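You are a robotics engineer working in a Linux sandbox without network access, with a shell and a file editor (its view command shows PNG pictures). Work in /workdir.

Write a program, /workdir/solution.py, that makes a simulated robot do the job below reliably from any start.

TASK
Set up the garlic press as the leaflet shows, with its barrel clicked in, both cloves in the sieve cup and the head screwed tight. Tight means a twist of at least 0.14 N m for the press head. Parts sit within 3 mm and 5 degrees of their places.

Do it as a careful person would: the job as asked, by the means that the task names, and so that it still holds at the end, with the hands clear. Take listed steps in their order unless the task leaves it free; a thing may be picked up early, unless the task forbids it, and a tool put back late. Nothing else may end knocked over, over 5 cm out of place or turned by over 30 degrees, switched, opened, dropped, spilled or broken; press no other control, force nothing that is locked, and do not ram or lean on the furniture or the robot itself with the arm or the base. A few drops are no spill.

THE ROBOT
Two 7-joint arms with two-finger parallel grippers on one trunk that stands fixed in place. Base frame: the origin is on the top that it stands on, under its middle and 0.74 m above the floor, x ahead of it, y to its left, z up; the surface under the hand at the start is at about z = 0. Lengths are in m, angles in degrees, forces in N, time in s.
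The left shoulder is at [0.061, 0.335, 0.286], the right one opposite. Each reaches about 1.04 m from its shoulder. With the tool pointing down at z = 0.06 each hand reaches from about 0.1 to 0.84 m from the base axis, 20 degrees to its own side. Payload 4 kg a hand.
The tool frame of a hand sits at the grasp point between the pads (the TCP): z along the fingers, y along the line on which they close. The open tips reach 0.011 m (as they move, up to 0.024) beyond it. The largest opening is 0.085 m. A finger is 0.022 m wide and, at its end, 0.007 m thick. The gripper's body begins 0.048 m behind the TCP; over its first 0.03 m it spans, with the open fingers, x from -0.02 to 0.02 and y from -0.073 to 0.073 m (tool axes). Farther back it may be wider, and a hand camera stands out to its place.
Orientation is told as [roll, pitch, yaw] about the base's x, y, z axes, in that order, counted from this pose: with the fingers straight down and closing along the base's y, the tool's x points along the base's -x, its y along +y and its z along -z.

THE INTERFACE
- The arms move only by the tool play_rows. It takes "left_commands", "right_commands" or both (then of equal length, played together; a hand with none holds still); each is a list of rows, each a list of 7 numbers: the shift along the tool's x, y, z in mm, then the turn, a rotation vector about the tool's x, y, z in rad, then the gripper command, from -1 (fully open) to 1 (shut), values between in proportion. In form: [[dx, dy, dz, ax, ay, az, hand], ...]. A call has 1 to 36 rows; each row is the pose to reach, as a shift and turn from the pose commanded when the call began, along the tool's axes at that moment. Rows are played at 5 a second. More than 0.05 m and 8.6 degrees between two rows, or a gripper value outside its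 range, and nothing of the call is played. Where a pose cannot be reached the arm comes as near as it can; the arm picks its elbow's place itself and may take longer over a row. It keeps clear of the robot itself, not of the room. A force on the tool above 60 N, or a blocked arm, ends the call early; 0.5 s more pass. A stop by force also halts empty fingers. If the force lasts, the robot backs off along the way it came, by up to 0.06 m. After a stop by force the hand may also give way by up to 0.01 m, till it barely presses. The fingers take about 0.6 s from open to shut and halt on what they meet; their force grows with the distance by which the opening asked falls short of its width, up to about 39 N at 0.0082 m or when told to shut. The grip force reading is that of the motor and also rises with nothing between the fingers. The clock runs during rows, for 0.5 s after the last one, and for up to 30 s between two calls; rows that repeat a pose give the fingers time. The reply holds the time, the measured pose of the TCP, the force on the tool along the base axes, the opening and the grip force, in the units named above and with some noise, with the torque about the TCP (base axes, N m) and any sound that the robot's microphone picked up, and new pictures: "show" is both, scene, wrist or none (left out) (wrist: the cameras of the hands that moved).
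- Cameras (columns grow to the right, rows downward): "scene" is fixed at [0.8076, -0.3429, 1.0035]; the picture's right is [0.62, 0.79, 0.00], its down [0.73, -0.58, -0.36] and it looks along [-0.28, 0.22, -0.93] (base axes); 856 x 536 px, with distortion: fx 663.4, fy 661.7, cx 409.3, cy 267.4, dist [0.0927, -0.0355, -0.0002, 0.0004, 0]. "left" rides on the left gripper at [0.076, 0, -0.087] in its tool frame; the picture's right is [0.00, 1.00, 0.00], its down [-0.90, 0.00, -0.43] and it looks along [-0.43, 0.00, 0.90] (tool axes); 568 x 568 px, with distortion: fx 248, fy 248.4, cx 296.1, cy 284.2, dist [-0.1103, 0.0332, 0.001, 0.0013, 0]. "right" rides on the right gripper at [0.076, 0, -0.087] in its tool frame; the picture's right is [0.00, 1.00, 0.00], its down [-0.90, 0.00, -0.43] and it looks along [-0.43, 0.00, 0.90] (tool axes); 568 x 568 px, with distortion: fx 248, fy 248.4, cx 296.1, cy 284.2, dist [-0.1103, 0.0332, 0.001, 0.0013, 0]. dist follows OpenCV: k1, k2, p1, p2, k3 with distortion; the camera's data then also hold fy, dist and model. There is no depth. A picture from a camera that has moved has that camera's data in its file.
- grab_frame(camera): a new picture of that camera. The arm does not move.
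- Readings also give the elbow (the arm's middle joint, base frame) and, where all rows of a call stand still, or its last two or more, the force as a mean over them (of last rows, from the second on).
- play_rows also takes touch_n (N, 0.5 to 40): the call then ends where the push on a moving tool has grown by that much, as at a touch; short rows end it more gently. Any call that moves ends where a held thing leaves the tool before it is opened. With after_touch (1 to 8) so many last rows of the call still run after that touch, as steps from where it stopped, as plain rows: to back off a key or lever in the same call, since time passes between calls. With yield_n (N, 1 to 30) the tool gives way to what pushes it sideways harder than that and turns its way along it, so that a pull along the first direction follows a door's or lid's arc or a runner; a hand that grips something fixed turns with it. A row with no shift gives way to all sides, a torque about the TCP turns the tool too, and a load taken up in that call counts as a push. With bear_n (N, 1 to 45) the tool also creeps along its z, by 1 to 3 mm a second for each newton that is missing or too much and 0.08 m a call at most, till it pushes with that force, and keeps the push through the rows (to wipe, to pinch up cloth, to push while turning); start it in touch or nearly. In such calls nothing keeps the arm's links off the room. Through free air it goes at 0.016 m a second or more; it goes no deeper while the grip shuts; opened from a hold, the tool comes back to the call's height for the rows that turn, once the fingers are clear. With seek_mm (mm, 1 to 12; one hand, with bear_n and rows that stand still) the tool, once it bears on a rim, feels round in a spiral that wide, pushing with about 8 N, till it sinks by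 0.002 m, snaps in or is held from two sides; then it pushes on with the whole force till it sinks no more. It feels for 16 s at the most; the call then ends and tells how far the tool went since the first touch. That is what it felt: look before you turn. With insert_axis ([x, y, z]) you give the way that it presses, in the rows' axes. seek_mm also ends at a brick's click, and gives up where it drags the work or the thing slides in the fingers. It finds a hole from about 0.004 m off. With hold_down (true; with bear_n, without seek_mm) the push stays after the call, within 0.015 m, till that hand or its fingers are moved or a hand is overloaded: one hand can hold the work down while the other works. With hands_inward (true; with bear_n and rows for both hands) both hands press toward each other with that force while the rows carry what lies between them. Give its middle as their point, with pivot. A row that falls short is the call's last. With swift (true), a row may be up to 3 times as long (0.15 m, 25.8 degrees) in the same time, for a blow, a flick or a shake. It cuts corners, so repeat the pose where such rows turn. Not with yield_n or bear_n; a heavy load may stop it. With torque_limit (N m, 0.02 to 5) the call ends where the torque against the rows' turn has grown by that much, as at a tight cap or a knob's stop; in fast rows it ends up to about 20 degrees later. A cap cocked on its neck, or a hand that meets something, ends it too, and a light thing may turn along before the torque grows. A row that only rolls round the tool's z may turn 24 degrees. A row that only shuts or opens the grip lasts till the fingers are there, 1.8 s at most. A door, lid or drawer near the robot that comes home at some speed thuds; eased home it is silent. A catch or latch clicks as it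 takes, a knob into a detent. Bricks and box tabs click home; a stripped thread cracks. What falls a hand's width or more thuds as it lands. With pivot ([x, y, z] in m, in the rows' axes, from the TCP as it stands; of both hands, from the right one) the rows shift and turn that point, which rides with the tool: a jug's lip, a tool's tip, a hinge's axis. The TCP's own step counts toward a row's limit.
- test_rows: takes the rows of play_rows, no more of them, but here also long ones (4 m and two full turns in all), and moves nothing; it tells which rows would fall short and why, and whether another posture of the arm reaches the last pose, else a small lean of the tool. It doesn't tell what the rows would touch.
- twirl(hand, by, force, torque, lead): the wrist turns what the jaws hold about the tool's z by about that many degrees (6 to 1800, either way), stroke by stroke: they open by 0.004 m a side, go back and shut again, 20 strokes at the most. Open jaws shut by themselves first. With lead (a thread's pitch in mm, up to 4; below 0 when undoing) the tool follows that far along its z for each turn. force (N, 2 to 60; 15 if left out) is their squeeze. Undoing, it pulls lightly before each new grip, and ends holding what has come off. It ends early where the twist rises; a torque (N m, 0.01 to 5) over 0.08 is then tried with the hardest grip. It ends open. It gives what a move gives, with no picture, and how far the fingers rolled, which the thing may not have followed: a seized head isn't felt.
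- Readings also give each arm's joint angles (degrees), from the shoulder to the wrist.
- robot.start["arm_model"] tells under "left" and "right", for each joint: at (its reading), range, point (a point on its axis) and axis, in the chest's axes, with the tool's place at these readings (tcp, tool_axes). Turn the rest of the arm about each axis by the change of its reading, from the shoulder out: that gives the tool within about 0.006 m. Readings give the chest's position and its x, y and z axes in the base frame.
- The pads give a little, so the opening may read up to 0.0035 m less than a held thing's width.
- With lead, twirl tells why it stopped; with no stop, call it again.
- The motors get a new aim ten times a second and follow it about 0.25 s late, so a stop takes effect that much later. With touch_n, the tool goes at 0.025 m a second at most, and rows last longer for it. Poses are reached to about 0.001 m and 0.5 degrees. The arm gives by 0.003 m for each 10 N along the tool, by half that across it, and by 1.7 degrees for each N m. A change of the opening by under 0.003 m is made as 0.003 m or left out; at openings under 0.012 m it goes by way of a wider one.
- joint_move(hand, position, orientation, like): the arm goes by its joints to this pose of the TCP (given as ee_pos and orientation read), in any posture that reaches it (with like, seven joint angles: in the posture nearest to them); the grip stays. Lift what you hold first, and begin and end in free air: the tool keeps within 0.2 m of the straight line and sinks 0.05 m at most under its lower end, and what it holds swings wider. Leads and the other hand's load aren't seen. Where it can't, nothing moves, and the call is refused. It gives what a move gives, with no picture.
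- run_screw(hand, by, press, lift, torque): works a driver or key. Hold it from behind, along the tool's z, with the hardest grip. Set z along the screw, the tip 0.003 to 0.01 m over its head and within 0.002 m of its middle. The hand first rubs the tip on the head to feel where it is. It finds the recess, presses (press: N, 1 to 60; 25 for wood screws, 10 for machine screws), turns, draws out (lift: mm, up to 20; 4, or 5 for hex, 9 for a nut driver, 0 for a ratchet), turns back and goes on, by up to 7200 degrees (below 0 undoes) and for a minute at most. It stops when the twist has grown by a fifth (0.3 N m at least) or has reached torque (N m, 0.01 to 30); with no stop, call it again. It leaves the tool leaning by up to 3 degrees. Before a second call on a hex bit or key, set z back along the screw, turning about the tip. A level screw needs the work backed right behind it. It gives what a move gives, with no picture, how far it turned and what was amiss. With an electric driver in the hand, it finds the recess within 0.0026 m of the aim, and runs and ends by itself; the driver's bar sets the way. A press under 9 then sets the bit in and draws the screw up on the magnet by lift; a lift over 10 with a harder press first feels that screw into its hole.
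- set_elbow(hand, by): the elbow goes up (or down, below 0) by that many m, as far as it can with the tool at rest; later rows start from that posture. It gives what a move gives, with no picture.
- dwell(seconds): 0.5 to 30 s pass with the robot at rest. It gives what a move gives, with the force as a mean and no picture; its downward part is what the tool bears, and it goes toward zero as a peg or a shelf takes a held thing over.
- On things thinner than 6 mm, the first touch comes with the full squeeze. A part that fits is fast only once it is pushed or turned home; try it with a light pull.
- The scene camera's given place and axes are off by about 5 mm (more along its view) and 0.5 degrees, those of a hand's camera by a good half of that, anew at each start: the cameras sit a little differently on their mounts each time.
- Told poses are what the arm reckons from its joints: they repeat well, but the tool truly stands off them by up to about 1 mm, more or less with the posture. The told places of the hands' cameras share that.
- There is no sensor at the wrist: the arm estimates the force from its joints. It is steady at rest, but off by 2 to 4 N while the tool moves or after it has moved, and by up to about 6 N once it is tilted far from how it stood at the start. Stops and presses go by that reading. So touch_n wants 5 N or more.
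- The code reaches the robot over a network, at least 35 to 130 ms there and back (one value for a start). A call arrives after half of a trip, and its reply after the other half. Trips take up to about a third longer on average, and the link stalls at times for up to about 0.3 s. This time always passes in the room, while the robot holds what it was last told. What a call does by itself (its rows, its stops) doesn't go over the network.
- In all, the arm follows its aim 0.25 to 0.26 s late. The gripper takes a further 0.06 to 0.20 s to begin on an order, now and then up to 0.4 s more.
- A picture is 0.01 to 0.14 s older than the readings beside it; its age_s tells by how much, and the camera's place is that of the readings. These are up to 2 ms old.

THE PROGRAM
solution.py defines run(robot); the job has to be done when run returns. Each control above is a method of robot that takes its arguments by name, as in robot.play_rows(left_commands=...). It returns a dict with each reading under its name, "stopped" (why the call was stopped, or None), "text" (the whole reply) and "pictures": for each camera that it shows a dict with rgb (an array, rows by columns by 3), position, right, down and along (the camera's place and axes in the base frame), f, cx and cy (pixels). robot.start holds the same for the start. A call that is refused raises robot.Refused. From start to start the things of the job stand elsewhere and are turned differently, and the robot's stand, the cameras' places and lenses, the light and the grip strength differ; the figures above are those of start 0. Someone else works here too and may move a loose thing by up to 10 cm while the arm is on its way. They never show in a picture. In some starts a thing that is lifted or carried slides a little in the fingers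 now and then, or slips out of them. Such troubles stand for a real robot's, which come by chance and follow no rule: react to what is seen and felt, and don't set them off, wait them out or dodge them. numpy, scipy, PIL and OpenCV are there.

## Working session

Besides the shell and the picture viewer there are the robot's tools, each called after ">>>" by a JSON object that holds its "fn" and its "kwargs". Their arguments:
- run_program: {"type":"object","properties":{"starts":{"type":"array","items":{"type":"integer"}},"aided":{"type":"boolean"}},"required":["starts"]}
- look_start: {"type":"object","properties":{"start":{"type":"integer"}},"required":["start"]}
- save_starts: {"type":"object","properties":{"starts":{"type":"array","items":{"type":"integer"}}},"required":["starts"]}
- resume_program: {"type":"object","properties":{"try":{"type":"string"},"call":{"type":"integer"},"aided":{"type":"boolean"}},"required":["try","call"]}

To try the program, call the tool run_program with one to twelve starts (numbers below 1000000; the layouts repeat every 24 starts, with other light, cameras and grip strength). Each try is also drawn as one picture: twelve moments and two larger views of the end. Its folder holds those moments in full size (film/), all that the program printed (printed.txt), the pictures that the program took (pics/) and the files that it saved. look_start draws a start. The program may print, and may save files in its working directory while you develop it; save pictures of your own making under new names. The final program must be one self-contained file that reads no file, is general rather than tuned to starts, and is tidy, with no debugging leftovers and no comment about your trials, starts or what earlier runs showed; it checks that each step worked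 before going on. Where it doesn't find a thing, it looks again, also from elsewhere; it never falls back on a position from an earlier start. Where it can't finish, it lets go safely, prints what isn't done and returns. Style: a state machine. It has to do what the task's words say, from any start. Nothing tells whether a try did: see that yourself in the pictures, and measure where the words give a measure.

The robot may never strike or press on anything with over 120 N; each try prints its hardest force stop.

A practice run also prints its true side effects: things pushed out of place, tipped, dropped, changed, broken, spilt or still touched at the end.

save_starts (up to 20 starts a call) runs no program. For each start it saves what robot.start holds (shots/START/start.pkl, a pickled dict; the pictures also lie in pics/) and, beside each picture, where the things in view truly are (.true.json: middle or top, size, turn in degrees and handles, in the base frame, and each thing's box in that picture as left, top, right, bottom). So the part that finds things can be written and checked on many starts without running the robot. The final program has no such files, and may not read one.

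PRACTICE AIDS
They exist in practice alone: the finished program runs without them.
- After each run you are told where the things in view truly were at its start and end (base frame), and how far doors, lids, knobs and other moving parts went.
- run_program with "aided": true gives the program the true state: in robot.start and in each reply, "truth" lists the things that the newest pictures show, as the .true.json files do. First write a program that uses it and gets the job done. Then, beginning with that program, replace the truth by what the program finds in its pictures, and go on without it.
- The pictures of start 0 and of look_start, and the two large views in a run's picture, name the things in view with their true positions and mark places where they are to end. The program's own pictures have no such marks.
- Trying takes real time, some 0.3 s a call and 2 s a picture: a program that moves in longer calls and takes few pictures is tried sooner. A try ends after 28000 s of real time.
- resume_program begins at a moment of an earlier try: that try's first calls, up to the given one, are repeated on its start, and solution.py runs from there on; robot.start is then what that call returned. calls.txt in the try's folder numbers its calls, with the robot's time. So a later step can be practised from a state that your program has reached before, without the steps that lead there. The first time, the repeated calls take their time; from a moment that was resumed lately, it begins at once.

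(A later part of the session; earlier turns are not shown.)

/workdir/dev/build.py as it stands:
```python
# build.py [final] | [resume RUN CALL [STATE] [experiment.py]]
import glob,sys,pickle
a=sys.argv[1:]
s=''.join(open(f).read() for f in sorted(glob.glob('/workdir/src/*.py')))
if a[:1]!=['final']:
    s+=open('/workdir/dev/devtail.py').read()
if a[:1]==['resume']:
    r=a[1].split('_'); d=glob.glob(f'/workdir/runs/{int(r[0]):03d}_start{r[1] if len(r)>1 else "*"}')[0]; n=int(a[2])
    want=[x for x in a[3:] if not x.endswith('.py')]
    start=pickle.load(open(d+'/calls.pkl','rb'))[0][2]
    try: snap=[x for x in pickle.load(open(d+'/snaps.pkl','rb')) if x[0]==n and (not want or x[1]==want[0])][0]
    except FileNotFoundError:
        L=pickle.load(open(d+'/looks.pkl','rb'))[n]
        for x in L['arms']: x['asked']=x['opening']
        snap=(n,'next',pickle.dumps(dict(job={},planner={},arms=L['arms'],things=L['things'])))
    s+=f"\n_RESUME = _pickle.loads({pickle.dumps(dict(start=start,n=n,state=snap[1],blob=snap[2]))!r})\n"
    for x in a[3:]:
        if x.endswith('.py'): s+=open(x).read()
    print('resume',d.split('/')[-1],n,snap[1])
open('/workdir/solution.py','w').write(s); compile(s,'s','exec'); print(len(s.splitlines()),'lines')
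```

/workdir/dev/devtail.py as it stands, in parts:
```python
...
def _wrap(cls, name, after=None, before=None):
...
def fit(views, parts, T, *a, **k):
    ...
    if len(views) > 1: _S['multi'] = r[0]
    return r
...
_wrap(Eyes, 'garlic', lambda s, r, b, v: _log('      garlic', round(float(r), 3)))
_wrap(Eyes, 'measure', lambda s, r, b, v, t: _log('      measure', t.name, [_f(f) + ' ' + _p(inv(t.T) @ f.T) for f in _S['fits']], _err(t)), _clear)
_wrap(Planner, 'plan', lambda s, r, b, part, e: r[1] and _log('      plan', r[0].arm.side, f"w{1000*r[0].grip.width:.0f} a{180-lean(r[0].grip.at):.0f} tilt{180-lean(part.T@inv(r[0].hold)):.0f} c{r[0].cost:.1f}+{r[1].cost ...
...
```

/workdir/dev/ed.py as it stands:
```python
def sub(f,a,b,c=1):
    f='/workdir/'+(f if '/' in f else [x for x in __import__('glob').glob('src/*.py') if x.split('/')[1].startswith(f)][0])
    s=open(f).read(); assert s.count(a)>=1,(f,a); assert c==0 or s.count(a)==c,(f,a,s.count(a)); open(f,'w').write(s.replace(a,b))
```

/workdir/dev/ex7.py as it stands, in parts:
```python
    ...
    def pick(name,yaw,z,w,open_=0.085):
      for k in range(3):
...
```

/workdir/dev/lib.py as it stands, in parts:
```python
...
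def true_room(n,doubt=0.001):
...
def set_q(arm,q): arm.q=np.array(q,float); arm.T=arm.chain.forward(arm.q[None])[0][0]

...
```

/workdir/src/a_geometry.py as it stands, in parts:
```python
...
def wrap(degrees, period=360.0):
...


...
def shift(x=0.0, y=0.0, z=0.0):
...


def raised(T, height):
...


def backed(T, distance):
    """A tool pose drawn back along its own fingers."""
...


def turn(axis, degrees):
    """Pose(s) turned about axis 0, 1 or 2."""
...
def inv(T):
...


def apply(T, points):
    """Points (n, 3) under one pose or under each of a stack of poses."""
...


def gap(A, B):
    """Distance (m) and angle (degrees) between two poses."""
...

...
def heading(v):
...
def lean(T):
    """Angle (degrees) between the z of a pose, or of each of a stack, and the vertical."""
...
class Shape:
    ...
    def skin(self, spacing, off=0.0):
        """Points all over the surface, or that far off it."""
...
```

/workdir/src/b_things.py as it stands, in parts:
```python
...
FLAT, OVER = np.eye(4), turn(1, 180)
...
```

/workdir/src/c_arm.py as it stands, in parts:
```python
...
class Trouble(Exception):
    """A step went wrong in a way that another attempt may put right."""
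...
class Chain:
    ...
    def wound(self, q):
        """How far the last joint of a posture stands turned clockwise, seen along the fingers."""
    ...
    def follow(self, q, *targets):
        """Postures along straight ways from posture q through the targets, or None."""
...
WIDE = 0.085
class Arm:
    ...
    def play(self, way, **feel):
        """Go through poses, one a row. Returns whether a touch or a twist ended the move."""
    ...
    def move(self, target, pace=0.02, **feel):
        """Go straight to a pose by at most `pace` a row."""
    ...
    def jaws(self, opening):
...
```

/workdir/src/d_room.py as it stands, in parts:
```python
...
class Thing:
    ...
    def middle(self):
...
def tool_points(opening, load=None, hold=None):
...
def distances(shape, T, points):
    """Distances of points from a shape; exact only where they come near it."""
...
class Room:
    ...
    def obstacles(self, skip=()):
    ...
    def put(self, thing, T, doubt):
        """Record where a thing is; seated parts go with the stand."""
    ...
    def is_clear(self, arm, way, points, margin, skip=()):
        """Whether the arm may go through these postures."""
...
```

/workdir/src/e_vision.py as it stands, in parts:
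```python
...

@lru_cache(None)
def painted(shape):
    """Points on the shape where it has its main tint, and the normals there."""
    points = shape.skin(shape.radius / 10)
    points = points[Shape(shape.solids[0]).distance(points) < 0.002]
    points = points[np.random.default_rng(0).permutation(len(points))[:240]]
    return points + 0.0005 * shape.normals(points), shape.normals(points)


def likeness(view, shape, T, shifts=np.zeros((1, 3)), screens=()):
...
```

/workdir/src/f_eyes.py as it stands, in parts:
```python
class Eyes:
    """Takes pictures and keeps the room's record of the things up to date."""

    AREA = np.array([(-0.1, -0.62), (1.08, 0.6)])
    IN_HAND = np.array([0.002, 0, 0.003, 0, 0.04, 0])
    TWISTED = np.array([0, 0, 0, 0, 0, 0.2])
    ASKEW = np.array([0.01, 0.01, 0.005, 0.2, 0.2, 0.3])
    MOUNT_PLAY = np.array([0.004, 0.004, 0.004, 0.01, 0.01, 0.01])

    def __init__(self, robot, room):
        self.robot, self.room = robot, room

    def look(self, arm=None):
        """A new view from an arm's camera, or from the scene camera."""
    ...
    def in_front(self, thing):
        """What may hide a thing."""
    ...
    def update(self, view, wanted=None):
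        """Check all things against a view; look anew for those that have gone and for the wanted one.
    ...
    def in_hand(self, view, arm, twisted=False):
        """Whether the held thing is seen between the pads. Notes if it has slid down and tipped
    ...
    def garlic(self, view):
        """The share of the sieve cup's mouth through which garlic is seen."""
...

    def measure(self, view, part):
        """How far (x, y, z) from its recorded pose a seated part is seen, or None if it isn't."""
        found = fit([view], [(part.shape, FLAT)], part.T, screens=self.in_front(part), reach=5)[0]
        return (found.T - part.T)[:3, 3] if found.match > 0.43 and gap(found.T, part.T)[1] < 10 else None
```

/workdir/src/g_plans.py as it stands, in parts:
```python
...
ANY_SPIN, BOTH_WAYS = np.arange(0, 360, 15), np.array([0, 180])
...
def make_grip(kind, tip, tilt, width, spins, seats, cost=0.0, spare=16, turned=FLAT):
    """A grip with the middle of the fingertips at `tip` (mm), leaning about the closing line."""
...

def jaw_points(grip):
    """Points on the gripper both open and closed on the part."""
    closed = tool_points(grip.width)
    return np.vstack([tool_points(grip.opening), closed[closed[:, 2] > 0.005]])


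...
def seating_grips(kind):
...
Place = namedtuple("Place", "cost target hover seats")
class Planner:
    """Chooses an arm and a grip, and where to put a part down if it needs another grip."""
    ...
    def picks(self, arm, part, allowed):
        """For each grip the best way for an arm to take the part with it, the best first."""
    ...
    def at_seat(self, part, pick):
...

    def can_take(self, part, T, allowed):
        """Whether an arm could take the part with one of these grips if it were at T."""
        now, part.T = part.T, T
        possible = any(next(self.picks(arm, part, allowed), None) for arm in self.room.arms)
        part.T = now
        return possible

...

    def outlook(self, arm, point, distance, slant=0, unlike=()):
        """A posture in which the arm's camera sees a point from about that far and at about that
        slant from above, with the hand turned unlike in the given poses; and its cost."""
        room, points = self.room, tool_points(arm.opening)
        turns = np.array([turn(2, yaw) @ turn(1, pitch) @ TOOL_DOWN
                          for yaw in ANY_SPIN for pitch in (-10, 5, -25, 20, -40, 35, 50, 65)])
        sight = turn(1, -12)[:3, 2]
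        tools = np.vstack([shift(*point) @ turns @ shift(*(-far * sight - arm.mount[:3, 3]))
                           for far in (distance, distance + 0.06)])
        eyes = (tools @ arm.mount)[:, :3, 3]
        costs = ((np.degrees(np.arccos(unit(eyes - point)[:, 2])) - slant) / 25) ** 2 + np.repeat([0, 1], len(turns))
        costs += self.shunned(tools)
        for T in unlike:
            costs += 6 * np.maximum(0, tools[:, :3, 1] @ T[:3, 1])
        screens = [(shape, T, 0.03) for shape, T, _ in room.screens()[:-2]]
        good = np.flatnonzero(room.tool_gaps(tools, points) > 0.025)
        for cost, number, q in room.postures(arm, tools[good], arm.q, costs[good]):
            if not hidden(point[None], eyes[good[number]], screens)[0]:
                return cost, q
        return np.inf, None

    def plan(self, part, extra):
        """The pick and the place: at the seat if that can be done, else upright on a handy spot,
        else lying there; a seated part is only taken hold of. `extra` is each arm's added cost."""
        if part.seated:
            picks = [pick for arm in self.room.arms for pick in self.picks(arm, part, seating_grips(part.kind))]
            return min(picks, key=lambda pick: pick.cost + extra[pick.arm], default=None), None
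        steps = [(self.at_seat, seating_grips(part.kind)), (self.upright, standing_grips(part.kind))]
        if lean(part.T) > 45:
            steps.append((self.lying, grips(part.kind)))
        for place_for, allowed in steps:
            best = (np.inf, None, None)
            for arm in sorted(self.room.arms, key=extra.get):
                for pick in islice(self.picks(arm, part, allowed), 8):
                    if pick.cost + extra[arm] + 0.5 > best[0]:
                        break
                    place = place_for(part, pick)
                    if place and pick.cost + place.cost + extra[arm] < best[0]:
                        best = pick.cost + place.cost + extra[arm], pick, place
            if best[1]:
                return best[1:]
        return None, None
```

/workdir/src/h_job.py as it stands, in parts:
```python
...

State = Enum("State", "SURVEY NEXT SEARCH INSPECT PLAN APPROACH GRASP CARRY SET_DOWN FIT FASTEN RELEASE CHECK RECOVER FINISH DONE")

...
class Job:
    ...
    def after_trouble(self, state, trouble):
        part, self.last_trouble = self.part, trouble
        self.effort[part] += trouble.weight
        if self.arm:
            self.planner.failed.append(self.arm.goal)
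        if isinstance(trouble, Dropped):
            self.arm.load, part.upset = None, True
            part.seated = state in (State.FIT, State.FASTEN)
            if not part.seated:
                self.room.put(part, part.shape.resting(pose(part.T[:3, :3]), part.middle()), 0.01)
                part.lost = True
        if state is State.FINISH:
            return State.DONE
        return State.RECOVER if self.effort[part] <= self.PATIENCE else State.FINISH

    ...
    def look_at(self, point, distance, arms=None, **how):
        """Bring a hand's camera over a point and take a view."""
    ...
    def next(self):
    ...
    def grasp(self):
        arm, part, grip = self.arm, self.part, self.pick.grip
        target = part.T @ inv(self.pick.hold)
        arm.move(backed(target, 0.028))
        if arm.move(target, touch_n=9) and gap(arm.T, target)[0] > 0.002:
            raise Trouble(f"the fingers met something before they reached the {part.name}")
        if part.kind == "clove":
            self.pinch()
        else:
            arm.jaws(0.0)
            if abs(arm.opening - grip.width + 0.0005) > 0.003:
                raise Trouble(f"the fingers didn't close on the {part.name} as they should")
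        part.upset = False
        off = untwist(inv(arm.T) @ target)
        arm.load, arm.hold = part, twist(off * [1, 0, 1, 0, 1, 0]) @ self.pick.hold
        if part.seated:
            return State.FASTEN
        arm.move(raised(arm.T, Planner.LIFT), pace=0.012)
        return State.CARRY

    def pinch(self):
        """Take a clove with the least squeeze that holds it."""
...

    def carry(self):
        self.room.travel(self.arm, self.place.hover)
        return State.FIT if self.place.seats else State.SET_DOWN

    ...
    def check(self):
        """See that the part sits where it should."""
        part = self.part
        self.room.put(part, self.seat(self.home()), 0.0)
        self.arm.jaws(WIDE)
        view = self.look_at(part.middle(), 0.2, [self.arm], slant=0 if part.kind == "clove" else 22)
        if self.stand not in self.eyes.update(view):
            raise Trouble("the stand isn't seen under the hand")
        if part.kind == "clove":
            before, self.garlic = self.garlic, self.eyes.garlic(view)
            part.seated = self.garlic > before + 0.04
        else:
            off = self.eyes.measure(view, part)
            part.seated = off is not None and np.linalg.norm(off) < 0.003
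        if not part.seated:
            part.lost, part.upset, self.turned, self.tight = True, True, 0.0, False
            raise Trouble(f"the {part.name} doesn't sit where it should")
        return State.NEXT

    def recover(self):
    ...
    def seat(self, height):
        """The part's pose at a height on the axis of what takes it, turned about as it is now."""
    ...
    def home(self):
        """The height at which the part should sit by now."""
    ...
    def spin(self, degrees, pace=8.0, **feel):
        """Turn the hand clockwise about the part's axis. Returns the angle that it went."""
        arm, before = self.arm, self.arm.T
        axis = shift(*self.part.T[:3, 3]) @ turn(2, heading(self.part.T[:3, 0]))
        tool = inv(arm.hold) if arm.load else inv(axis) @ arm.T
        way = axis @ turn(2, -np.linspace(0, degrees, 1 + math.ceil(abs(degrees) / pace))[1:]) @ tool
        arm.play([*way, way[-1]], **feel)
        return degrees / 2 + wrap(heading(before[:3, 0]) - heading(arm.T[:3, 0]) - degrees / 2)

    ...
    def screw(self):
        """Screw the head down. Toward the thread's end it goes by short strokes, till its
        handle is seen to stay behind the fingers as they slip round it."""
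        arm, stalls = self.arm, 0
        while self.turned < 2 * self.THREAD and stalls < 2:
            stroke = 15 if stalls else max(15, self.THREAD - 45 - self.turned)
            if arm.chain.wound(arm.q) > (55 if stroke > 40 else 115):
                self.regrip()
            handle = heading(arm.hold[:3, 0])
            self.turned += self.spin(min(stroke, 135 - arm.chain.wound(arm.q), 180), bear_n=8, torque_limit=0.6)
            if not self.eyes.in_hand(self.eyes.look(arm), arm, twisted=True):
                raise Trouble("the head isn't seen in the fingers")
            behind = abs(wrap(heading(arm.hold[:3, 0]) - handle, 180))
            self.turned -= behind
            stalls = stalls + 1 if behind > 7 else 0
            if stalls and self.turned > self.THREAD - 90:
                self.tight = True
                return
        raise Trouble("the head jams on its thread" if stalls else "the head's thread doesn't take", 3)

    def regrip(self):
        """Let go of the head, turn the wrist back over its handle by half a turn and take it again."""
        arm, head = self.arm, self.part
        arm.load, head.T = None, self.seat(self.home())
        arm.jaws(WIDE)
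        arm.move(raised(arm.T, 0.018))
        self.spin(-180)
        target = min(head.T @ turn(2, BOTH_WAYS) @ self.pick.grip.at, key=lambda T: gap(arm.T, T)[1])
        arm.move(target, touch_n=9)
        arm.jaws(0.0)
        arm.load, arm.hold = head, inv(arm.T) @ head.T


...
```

```bash
cd /workdir; python - <<'E'
import sys; sys.path.insert(0,'dev')
from ed import sub
sub('g','''                found.append(make_grip(kind, (48 * end, along / 2, level), tilt, 52, BOTH_WAYS, False, 1.7, turned=turn(2, 90)))
''','')
E
cd dev; cat > t_yoke.py <<'E'
from lib import *
rng=np.random.default_rng(1)
for n in map(int,sys.argv[2:]):
    room=true_room(n); pl=Planner(room)
    for a in room.arms: set_q(a,room.PARKED)
    c=room.things['catch cup']; c.T=raised(room.things['stand'].T,0.015); c.seated=True
    y=room.things['yoke']; T0=y.T; out=[]
    for k in range(int(sys.argv[1])):
        while k:
            a=rng.uniform(0,6.28); y.T=shift(*rng.uniform(0.04,0.1)*np.array([np.cos(a),np.sin(a)]))@T0@turn(2,rng.uniform(-10,10))
            if min(distances(s,T,apply(y.T,y.shape.skin(0.009))).min() for s,T,_ in room.obstacles((y,)))>0.02 and (y.T[1,3]>-0.36 or T0[0,3]<0.5): break
        p,q=pl.plan(y,{a:0 for a in room.arms})
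        out.append(f'NONE({y.T[0,3]:.2f},{y.T[1,3]:.2f},{heading(y.T[:3,0])%180:.0f})' if p is None else f'{p.arm.side[0]}{1000*p.grip.width:.0f}a{180-lean(p.grip.at):.0f}'+'s'*(not q.seats))
    print(n,np.round(T0[:2,3],2),*out,flush=True)
E
export OMP_NUM_THREADS=1; python t_yoke.py 6 $(seq 0 2 23) > ../tmp/s0.txt 2>&1 & python t_yoke.py 6 $(seq 1 2 23) > ../tmp/s1.txt 2>&1; wait; sort -n ../tmp/s0.txt ../tmp/s1.txt
```

```text
0 [ 0.65 -0.01] l72a0 r72a0 r72a0 l72a15 l72a0 l72a15
1 [ 0.71 -0.06] r72a0 r72a0 r72a15 r72a0 r72a15 r72a0
2 [ 0.33 -0.3 ] l72a0 l72a0 l72a0 r72a15 r72a0 r72a0
3 [ 0.67 -0.04] r72a0 r72a0 r72a0 r72a15 r72a0 r72a0
4 [ 0.32 -0.21] l72a0 l72a0 l72a0 l72a0 l72a0 l72a0
5 [ 0.25 -0.13] l72a0 l72a0 l72a0 l72a0 l72a0 l72a0
6 [ 0.88 -0.08] r72a45s NONE(0.94,-0.15,63) r72a60s r72a30 NONE(0.90,-0.00,70) r32a60s
7 [ 0.47 -0.24] r72a0 r72a0 r72a0 r72a0 r72a0 r72a0
8 [ 0.7  -0.06] r72a0 l72a30 l72a30 r72a0 r72a0 l72a15
9 [ 0.36 -0.17] r72a0 r72a0 r72a0 l72a0 r72a0 r72a0
10 [ 0.36 -0.1 ] r32a0 r32a0 r32a0 r32a0 r32a0 r32a0
11 [ 0.9  -0.05] NONE(0.90,-0.05,75) NONE(0.95,-0.05,70) NONE(0.95,-0.03,80) NONE(0.88,-0.10,73) r72a45s r72a45s
12 [ 0.36 -0.12] l72a0 l72a0 l72a0 l72a0 l72a0 l72a0
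13 [ 0.75 -0.1 ] r72a15 r72a0 r72a15 r72a15 r72a0 r72a15
14 [ 0.46 -0.08] r72a0 r72a0 r72a0 r72a0 r72a0 r72a0
15 [ 0.7  -0.07] r72a0 r72a15 r72a0 r72a15 r72a0 r72a0
16 [ 0.72 -0.18] r72a0 r72a0 r72a15 r72a0 r72a0 r72a0
17 [ 0.76 -0.33] r72a0 r72a0 r72a15 r72a15 r72a0 r72a0
18 [0.66 0.01] r72a0 r72a0 l72a15 r72a0 l72a15 r72a0
19 [ 0.93 -0.1 ] r72a45s l72a60s r72a30 r32a45s l72a45s l32a60s
20 [ 0.77 -0.16] r32a30s r72a15 NONE(0.82,-0.14,101) r72a0 NONE(0.81,-0.10,91) r72a0
21 [ 0.55 -0.16] r72a0 r72a0 r72a0 r72a0 r72a0 r72a0
22 [ 0.34 -0.21] l72a0 l72a0 l72a0 l72a0 l72a0 l72a0
23 [0.68 0.01] r72a0 r72a0 l72a15 r72a0 l72a0 r72a0
```

```bash
cd /workdir; cat > tmp/e6.py <<'E'
import sys; sys.path.insert(0,'dev')
from ed import sub
sub('g','''def jaw_points(grip):''','''@lru_cache(None)
def hooks():
    """Ways to put the shut fingers into the yoke's hexagon."""
    angles = np.radians(np.arange(-45, 46, 15))
    return [make_grip("yoke", (-11 * np.sign(a) * math.cos(a), 0, -3 + 11 * abs(math.sin(a))), math.degrees(a), 0, ANY_SPIN,
                      False, spare=0) for a in angles]


def jaw_points(grip):''')
sub('g','''    def outlook(self, arm''','''    def dragged(self, part, pick):
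        """A place to which the hooked part can be drawn over the table, and from which it can be taken."""
        room, arm, tool = self.room, pick.arm, part.T @ inv(pick.hold)
        inward, rim = heading((0.4, 0) - part.T[:2, 3]), part.shape.skin(0.009)
        for distance in (0.1, 0.16, 0.22):
            for aside in (0, -20, 20, -40, 40, -60, 60):
                step = distance * turn(2, inward + aside)[:3, 0]
                swept = apply(part.T, rim) + np.linspace(0, 1, 12)[:, None, None] * step
                gaps = np.min([distances(shape, T, swept).min(1) - doubt for shape, T, doubt in room.obstacles((part,))], 0)
                end = shift(*step) @ tool
                if (gaps.min() > min(gaps[0] - 0.002, 0.02)
                        and room.is_clear(arm, arm.chain.follow(pick.hover, tool, end, backed(end, 0.06)), tool_points(0), 0.0, (part,))
                        and self.can_take(part, shift(*step * (1 - 0.025 / distance)) @ part.T, seating_grips(part.kind), True)):
                    return Place(10 * distance, shift(*step) @ part.T, None, False)
        return None

    def outlook(self, arm''')
sub('g','''    def can_take(self, part, T, allowed):
        """Whether an arm could take the part with one of these grips if it were at T."""
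        now, part.T = part.T, T
        possible = any(next(self.picks(arm, part, allowed), None) for arm in self.room.arms)
''','''    def can_take(self, part, T, allowed, to_seat=False):
        """Whether an arm could take the part with one of these grips if it were at T."""
        now, part.T = part.T, T
        possible = any(not to_seat or self.at_seat(part, pick)
                       for arm in self.room.arms for pick in islice(self.picks(arm, part, allowed), 2))
''')
sub('g','''        if lean(part.T) > 45:
            steps''','''        if part.kind == "yoke" and part.T[2, 3] < 0.007:
            steps.insert(1, (self.dragged, hooks()))
        if lean(part.T) > 45:
            steps''')
sub('g','''at the seat if that can be done, else upright on a handy spot,
        else lying there;''','''at the seat if that can be done, else drawn nearer or upright on a handy
        spot, else lying there;''')
sub('h','GRASP CARRY SET_DOWN','GRASP DRAG CARRY SET_DOWN')
sub('h','''        if part.kind == "clove":
            self.pinch()
''','''        if not grip.width:
            return State.DRAG
        if part.kind == "clove":
            self.pinch()
''')
sub('h','''    def carry(self):''','''    def drag(self):
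        """Draw the hooked part over the table."""
        self.arm.move(self.place.target @ inv(self.pick.hold), pace=0.01, touch_n=15)
        self.part.T = self.arm.T @ self.pick.hold
        return State.RELEASE

    def carry(self):''')
sub('h','''            part.seated = state in (State.FIT, State.FASTEN)
''','''            part.seated = np.linalg.norm((part.T - self.stand.T)[:2, 3]) < 0.05
''')
sub('h','''        """See that the part sits where it should."""
        part = self.part
        self.room.put(part, self.seat(self.home()), 0.0)
        self.arm.jaws(WIDE)
        view = self.look_at(part.middle(), 0.2, [self.arm], slant=0 if part.kind == "clove" else 22)
        if self.stand not in self.eyes.update(view):
            raise Trouble("the stand isn't seen under the hand")
        if part.kind == "clove":
            before, self.garlic = self.garlic, self.eyes.garlic(view)
            part.seated = self.garlic > before + 0.04
        else:
            off = self.eyes.measure(view, part)
            part.seated = off is not None and np.linalg.norm(off) < 0.003
        if not part.seated:
            part.lost, part.upset, self.turned, self.tight = True, True, 0.0, False
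            raise Trouble(f"the {part.name} doesn't sit where it should")
        return State.NEXT
''','''        """See that the part sits where it should; in doubt, look from other sides too."""
        arm, part, poses = self.arm, self.part, []
        self.room.put(part, self.seat(self.home()), 0.0)
        arm.jaws(WIDE)
        for _ in range(3):
            view = self.look_at(part.middle(), 0.2, [arm], slant=0 if part.kind == "clove" else 22, unlike=poses)
            poses.append(arm.T)
            if self.stand not in self.eyes.update(view):
                raise Trouble("the stand isn't seen under the hand")
            if part.kind != "clove" and self.eyes.is_in_place(view, part):
                return State.NEXT
            if part.kind == "clove" and self.eyes.garlic(view) > self.garlic + 0.06:
                self.garlic = self.eyes.garlic(view)
                return State.NEXT
        part.seated, part.lost, part.upset, self.turned, self.tight = False, True, True, 0.0, False
        raise Trouble(f"the {part.name} doesn't sit where it should")
''')
sub('f','''    def measure(self, view, part):
        """How far (x, y, z) from its recorded pose a seated part is seen, or None if it isn't."""
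        found = fit([view], [(part.shape, FLAT)], part.T, screens=self.in_front(part), reach=5)[0]
        return (found.T - part.T)[:3, 3] if found.match > 0.43 and gap(found.T, part.T)[1] < 10 else None
''','''    def is_in_place(self, view, part):
        """Whether a seated part is seen where the record has it."""
        found = fit([view], [(part.shape, FLAT)], part.T, screens=self.in_front(part), reach=5)[0]
        distance, angle = gap(found.T, part.T)
        return found.match > 0.45 and distance < 0.003 and (angle < 5 or part.kind != "yoke")
''')
sub('dev/devtail.py',"_wrap(Eyes, 'measure'","_wrap(Eyes, 'is_in_place'")
sub('f','TWISTED = np.array([0, 0, 0, 0, 0, 0.2])','TWISTED = np.array([0.001, 0.001, 0.001, 0, 0, 0.2])')
sub('h','''        """Screw the head down. Toward the thread's end it goes by short strokes, till its
        handle is seen to stay behind the fingers as they slip round it."""
        arm, stalls = self.arm, 0
        while self.turned < 2 * self.THREAD and stalls < 2:
            stroke = 15 if stalls else max(15, self.THREAD - 45 - self.turned)
            if arm.chain.wound(arm.q) > (55 if stroke > 40 else 115):
                self.regrip()
            handle = heading(arm.hold[:3, 0])
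            self.turned += self.spin(min(stroke, 135 - arm.chain.wound(arm.q), 180), bear_n=8, torque_limit=0.6)
            if not self.eyes.in_hand(self.eyes.look(arm), arm, twisted=True):
                raise Trouble("the head isn't seen in the fingers")
            behind = abs(wrap(heading(arm.hold[:3, 0]) - handle, 180))
            self.turned -= behind
            stalls = stalls + 1 if behind > 7 else 0
            if stalls and self.turned > self.THREAD - 90:
                self.tight = True
                return
        raise Trouble("the head jams on its thread" if stalls else "the head's thread doesn't take", 3)
''','''        """Screw the head down. Toward the thread's end it goes by short strokes, till its handle
        is seen to stay behind the fingers as they slip round it. A stroke that the twist has
        stopped doesn't count: the hand then springs back and takes the head along."""
        arm, stalls = self.arm, 0
        while self.turned < 2 * self.THREAD and stalls < 3:
            stroke = 15 if stalls else np.clip(self.THREAD - 45 - self.turned, 15, 180)
            if arm.chain.wound(arm.q) > (55 if stroke > 40 else 115):
                self.regrip()
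            elif stalls:
                self.regrip(0)
            stroke, handle = min(stroke, 135 - arm.chain.wound(arm.q)), heading(arm.hold[:3, 0])
            went, stopped = self.spin(stroke, 8 if stroke > 15 else 3, bear_n=8, torque_limit=0.6 if stroke > 15 else 1.3)
            if not self.eyes.in_hand(self.eyes.look(arm), arm, twisted=True):
                raise Trouble("the head isn't seen in the fingers")
            behind = abs(wrap(heading(arm.hold[:3, 0]) - handle, 180))
            self.turned += went - behind
            stalls = stalls + 1 if behind > 7 or stopped else 0
            if behind > 7 and not stopped and self.turned > self.THREAD - 90:
                self.tight = True
                return
        raise Trouble("the head jams on its thread" if stalls else "the head's thread doesn't take", 3)
''')
sub('h','''    def regrip(self):
        """Let go of the head, turn the wrist back over its handle by half a turn and take it again."""''','''    def regrip(self, back=180):
        """Let go of the head, turn the wrist back over its handle and take it again, square to the handle."""''')
sub('h','''        self.spin(-180)
''','''        self.spin(-back)
''')
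sub('h','''        """Turn the hand clockwise about the part's axis. Returns the angle that it went."""''','''        """Turn the hand clockwise about the part's axis. Returns the angle that it went, and
        whether a twist stopped it."""''')
sub('h','''np.linspace(0, degrees, 1 + math.ceil(abs(degrees) / pace))[1:]) @ tool
        arm.play([*way, way[-1]], **feel)
        return degrees / 2 + wrap(heading(before[:3, 0]) - heading(arm.T[:3, 0]) - degrees / 2)''','''np.linspace(0, degrees, 2 + int(abs(degrees) / pace))[1:]) @ tool
        stopped = arm.play([*way, way[-1]], **feel)
        return degrees / 2 + wrap(heading(before[:3, 0]) - heading(arm.T[:3, 0]) - degrees / 2), stopped''')
E
python tmp/e6.py; python dev/build.py; cd dev; export OMP_NUM_THREADS=1; time (python t_yoke.py 6 6 19 10 > ../tmp/s0.txt 2>&1 & python t_yoke.py 6 11 20 > ../tmp/s1.txt 2>&1; wait); sort -n ../tmp/s0.txt ../tmp/s1.txt
```

```text
2100 lines
6 [ 0.88 -0.08] r0a30s r0a45s r0a30s r0a45s r72a30 r72a30
10 [ 0.36 -0.1 ] r32a0 r32a0 l32a0 r32a0 l32a0 l32a0
11 [ 0.9  -0.05] r0a30s r72a30 r0a45s NONE(0.93,-0.11,76) NONE(0.98,-0.04,76) l0a30s
19 [ 0.93 -0.1 ] r72a45s l72a60s l0a45s l32a60s l0a45s r72a30
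20 [ 0.77 -0.16] r0a15s r72a0 r0a15s l72a30 r0a30s l72a30
real	0m16.336s
user	0m24.715s
sys	0m0.551s
```

```bash
cd /workdir && ls && wc -l src/*.py solution.py
```

```text
dev
pics
runs
shots
solution.py
src
start0
tmp
   276 src/a_geometry.py
    71 src/b_things.py
   199 src/c_arm.py
   277 src/d_room.py
   293 src/e_vision.py
   135 src/f_eyes.py
   268 src/g_plans.py
   458 src/h_job.py
  2100 solution.py
  4077 total
```

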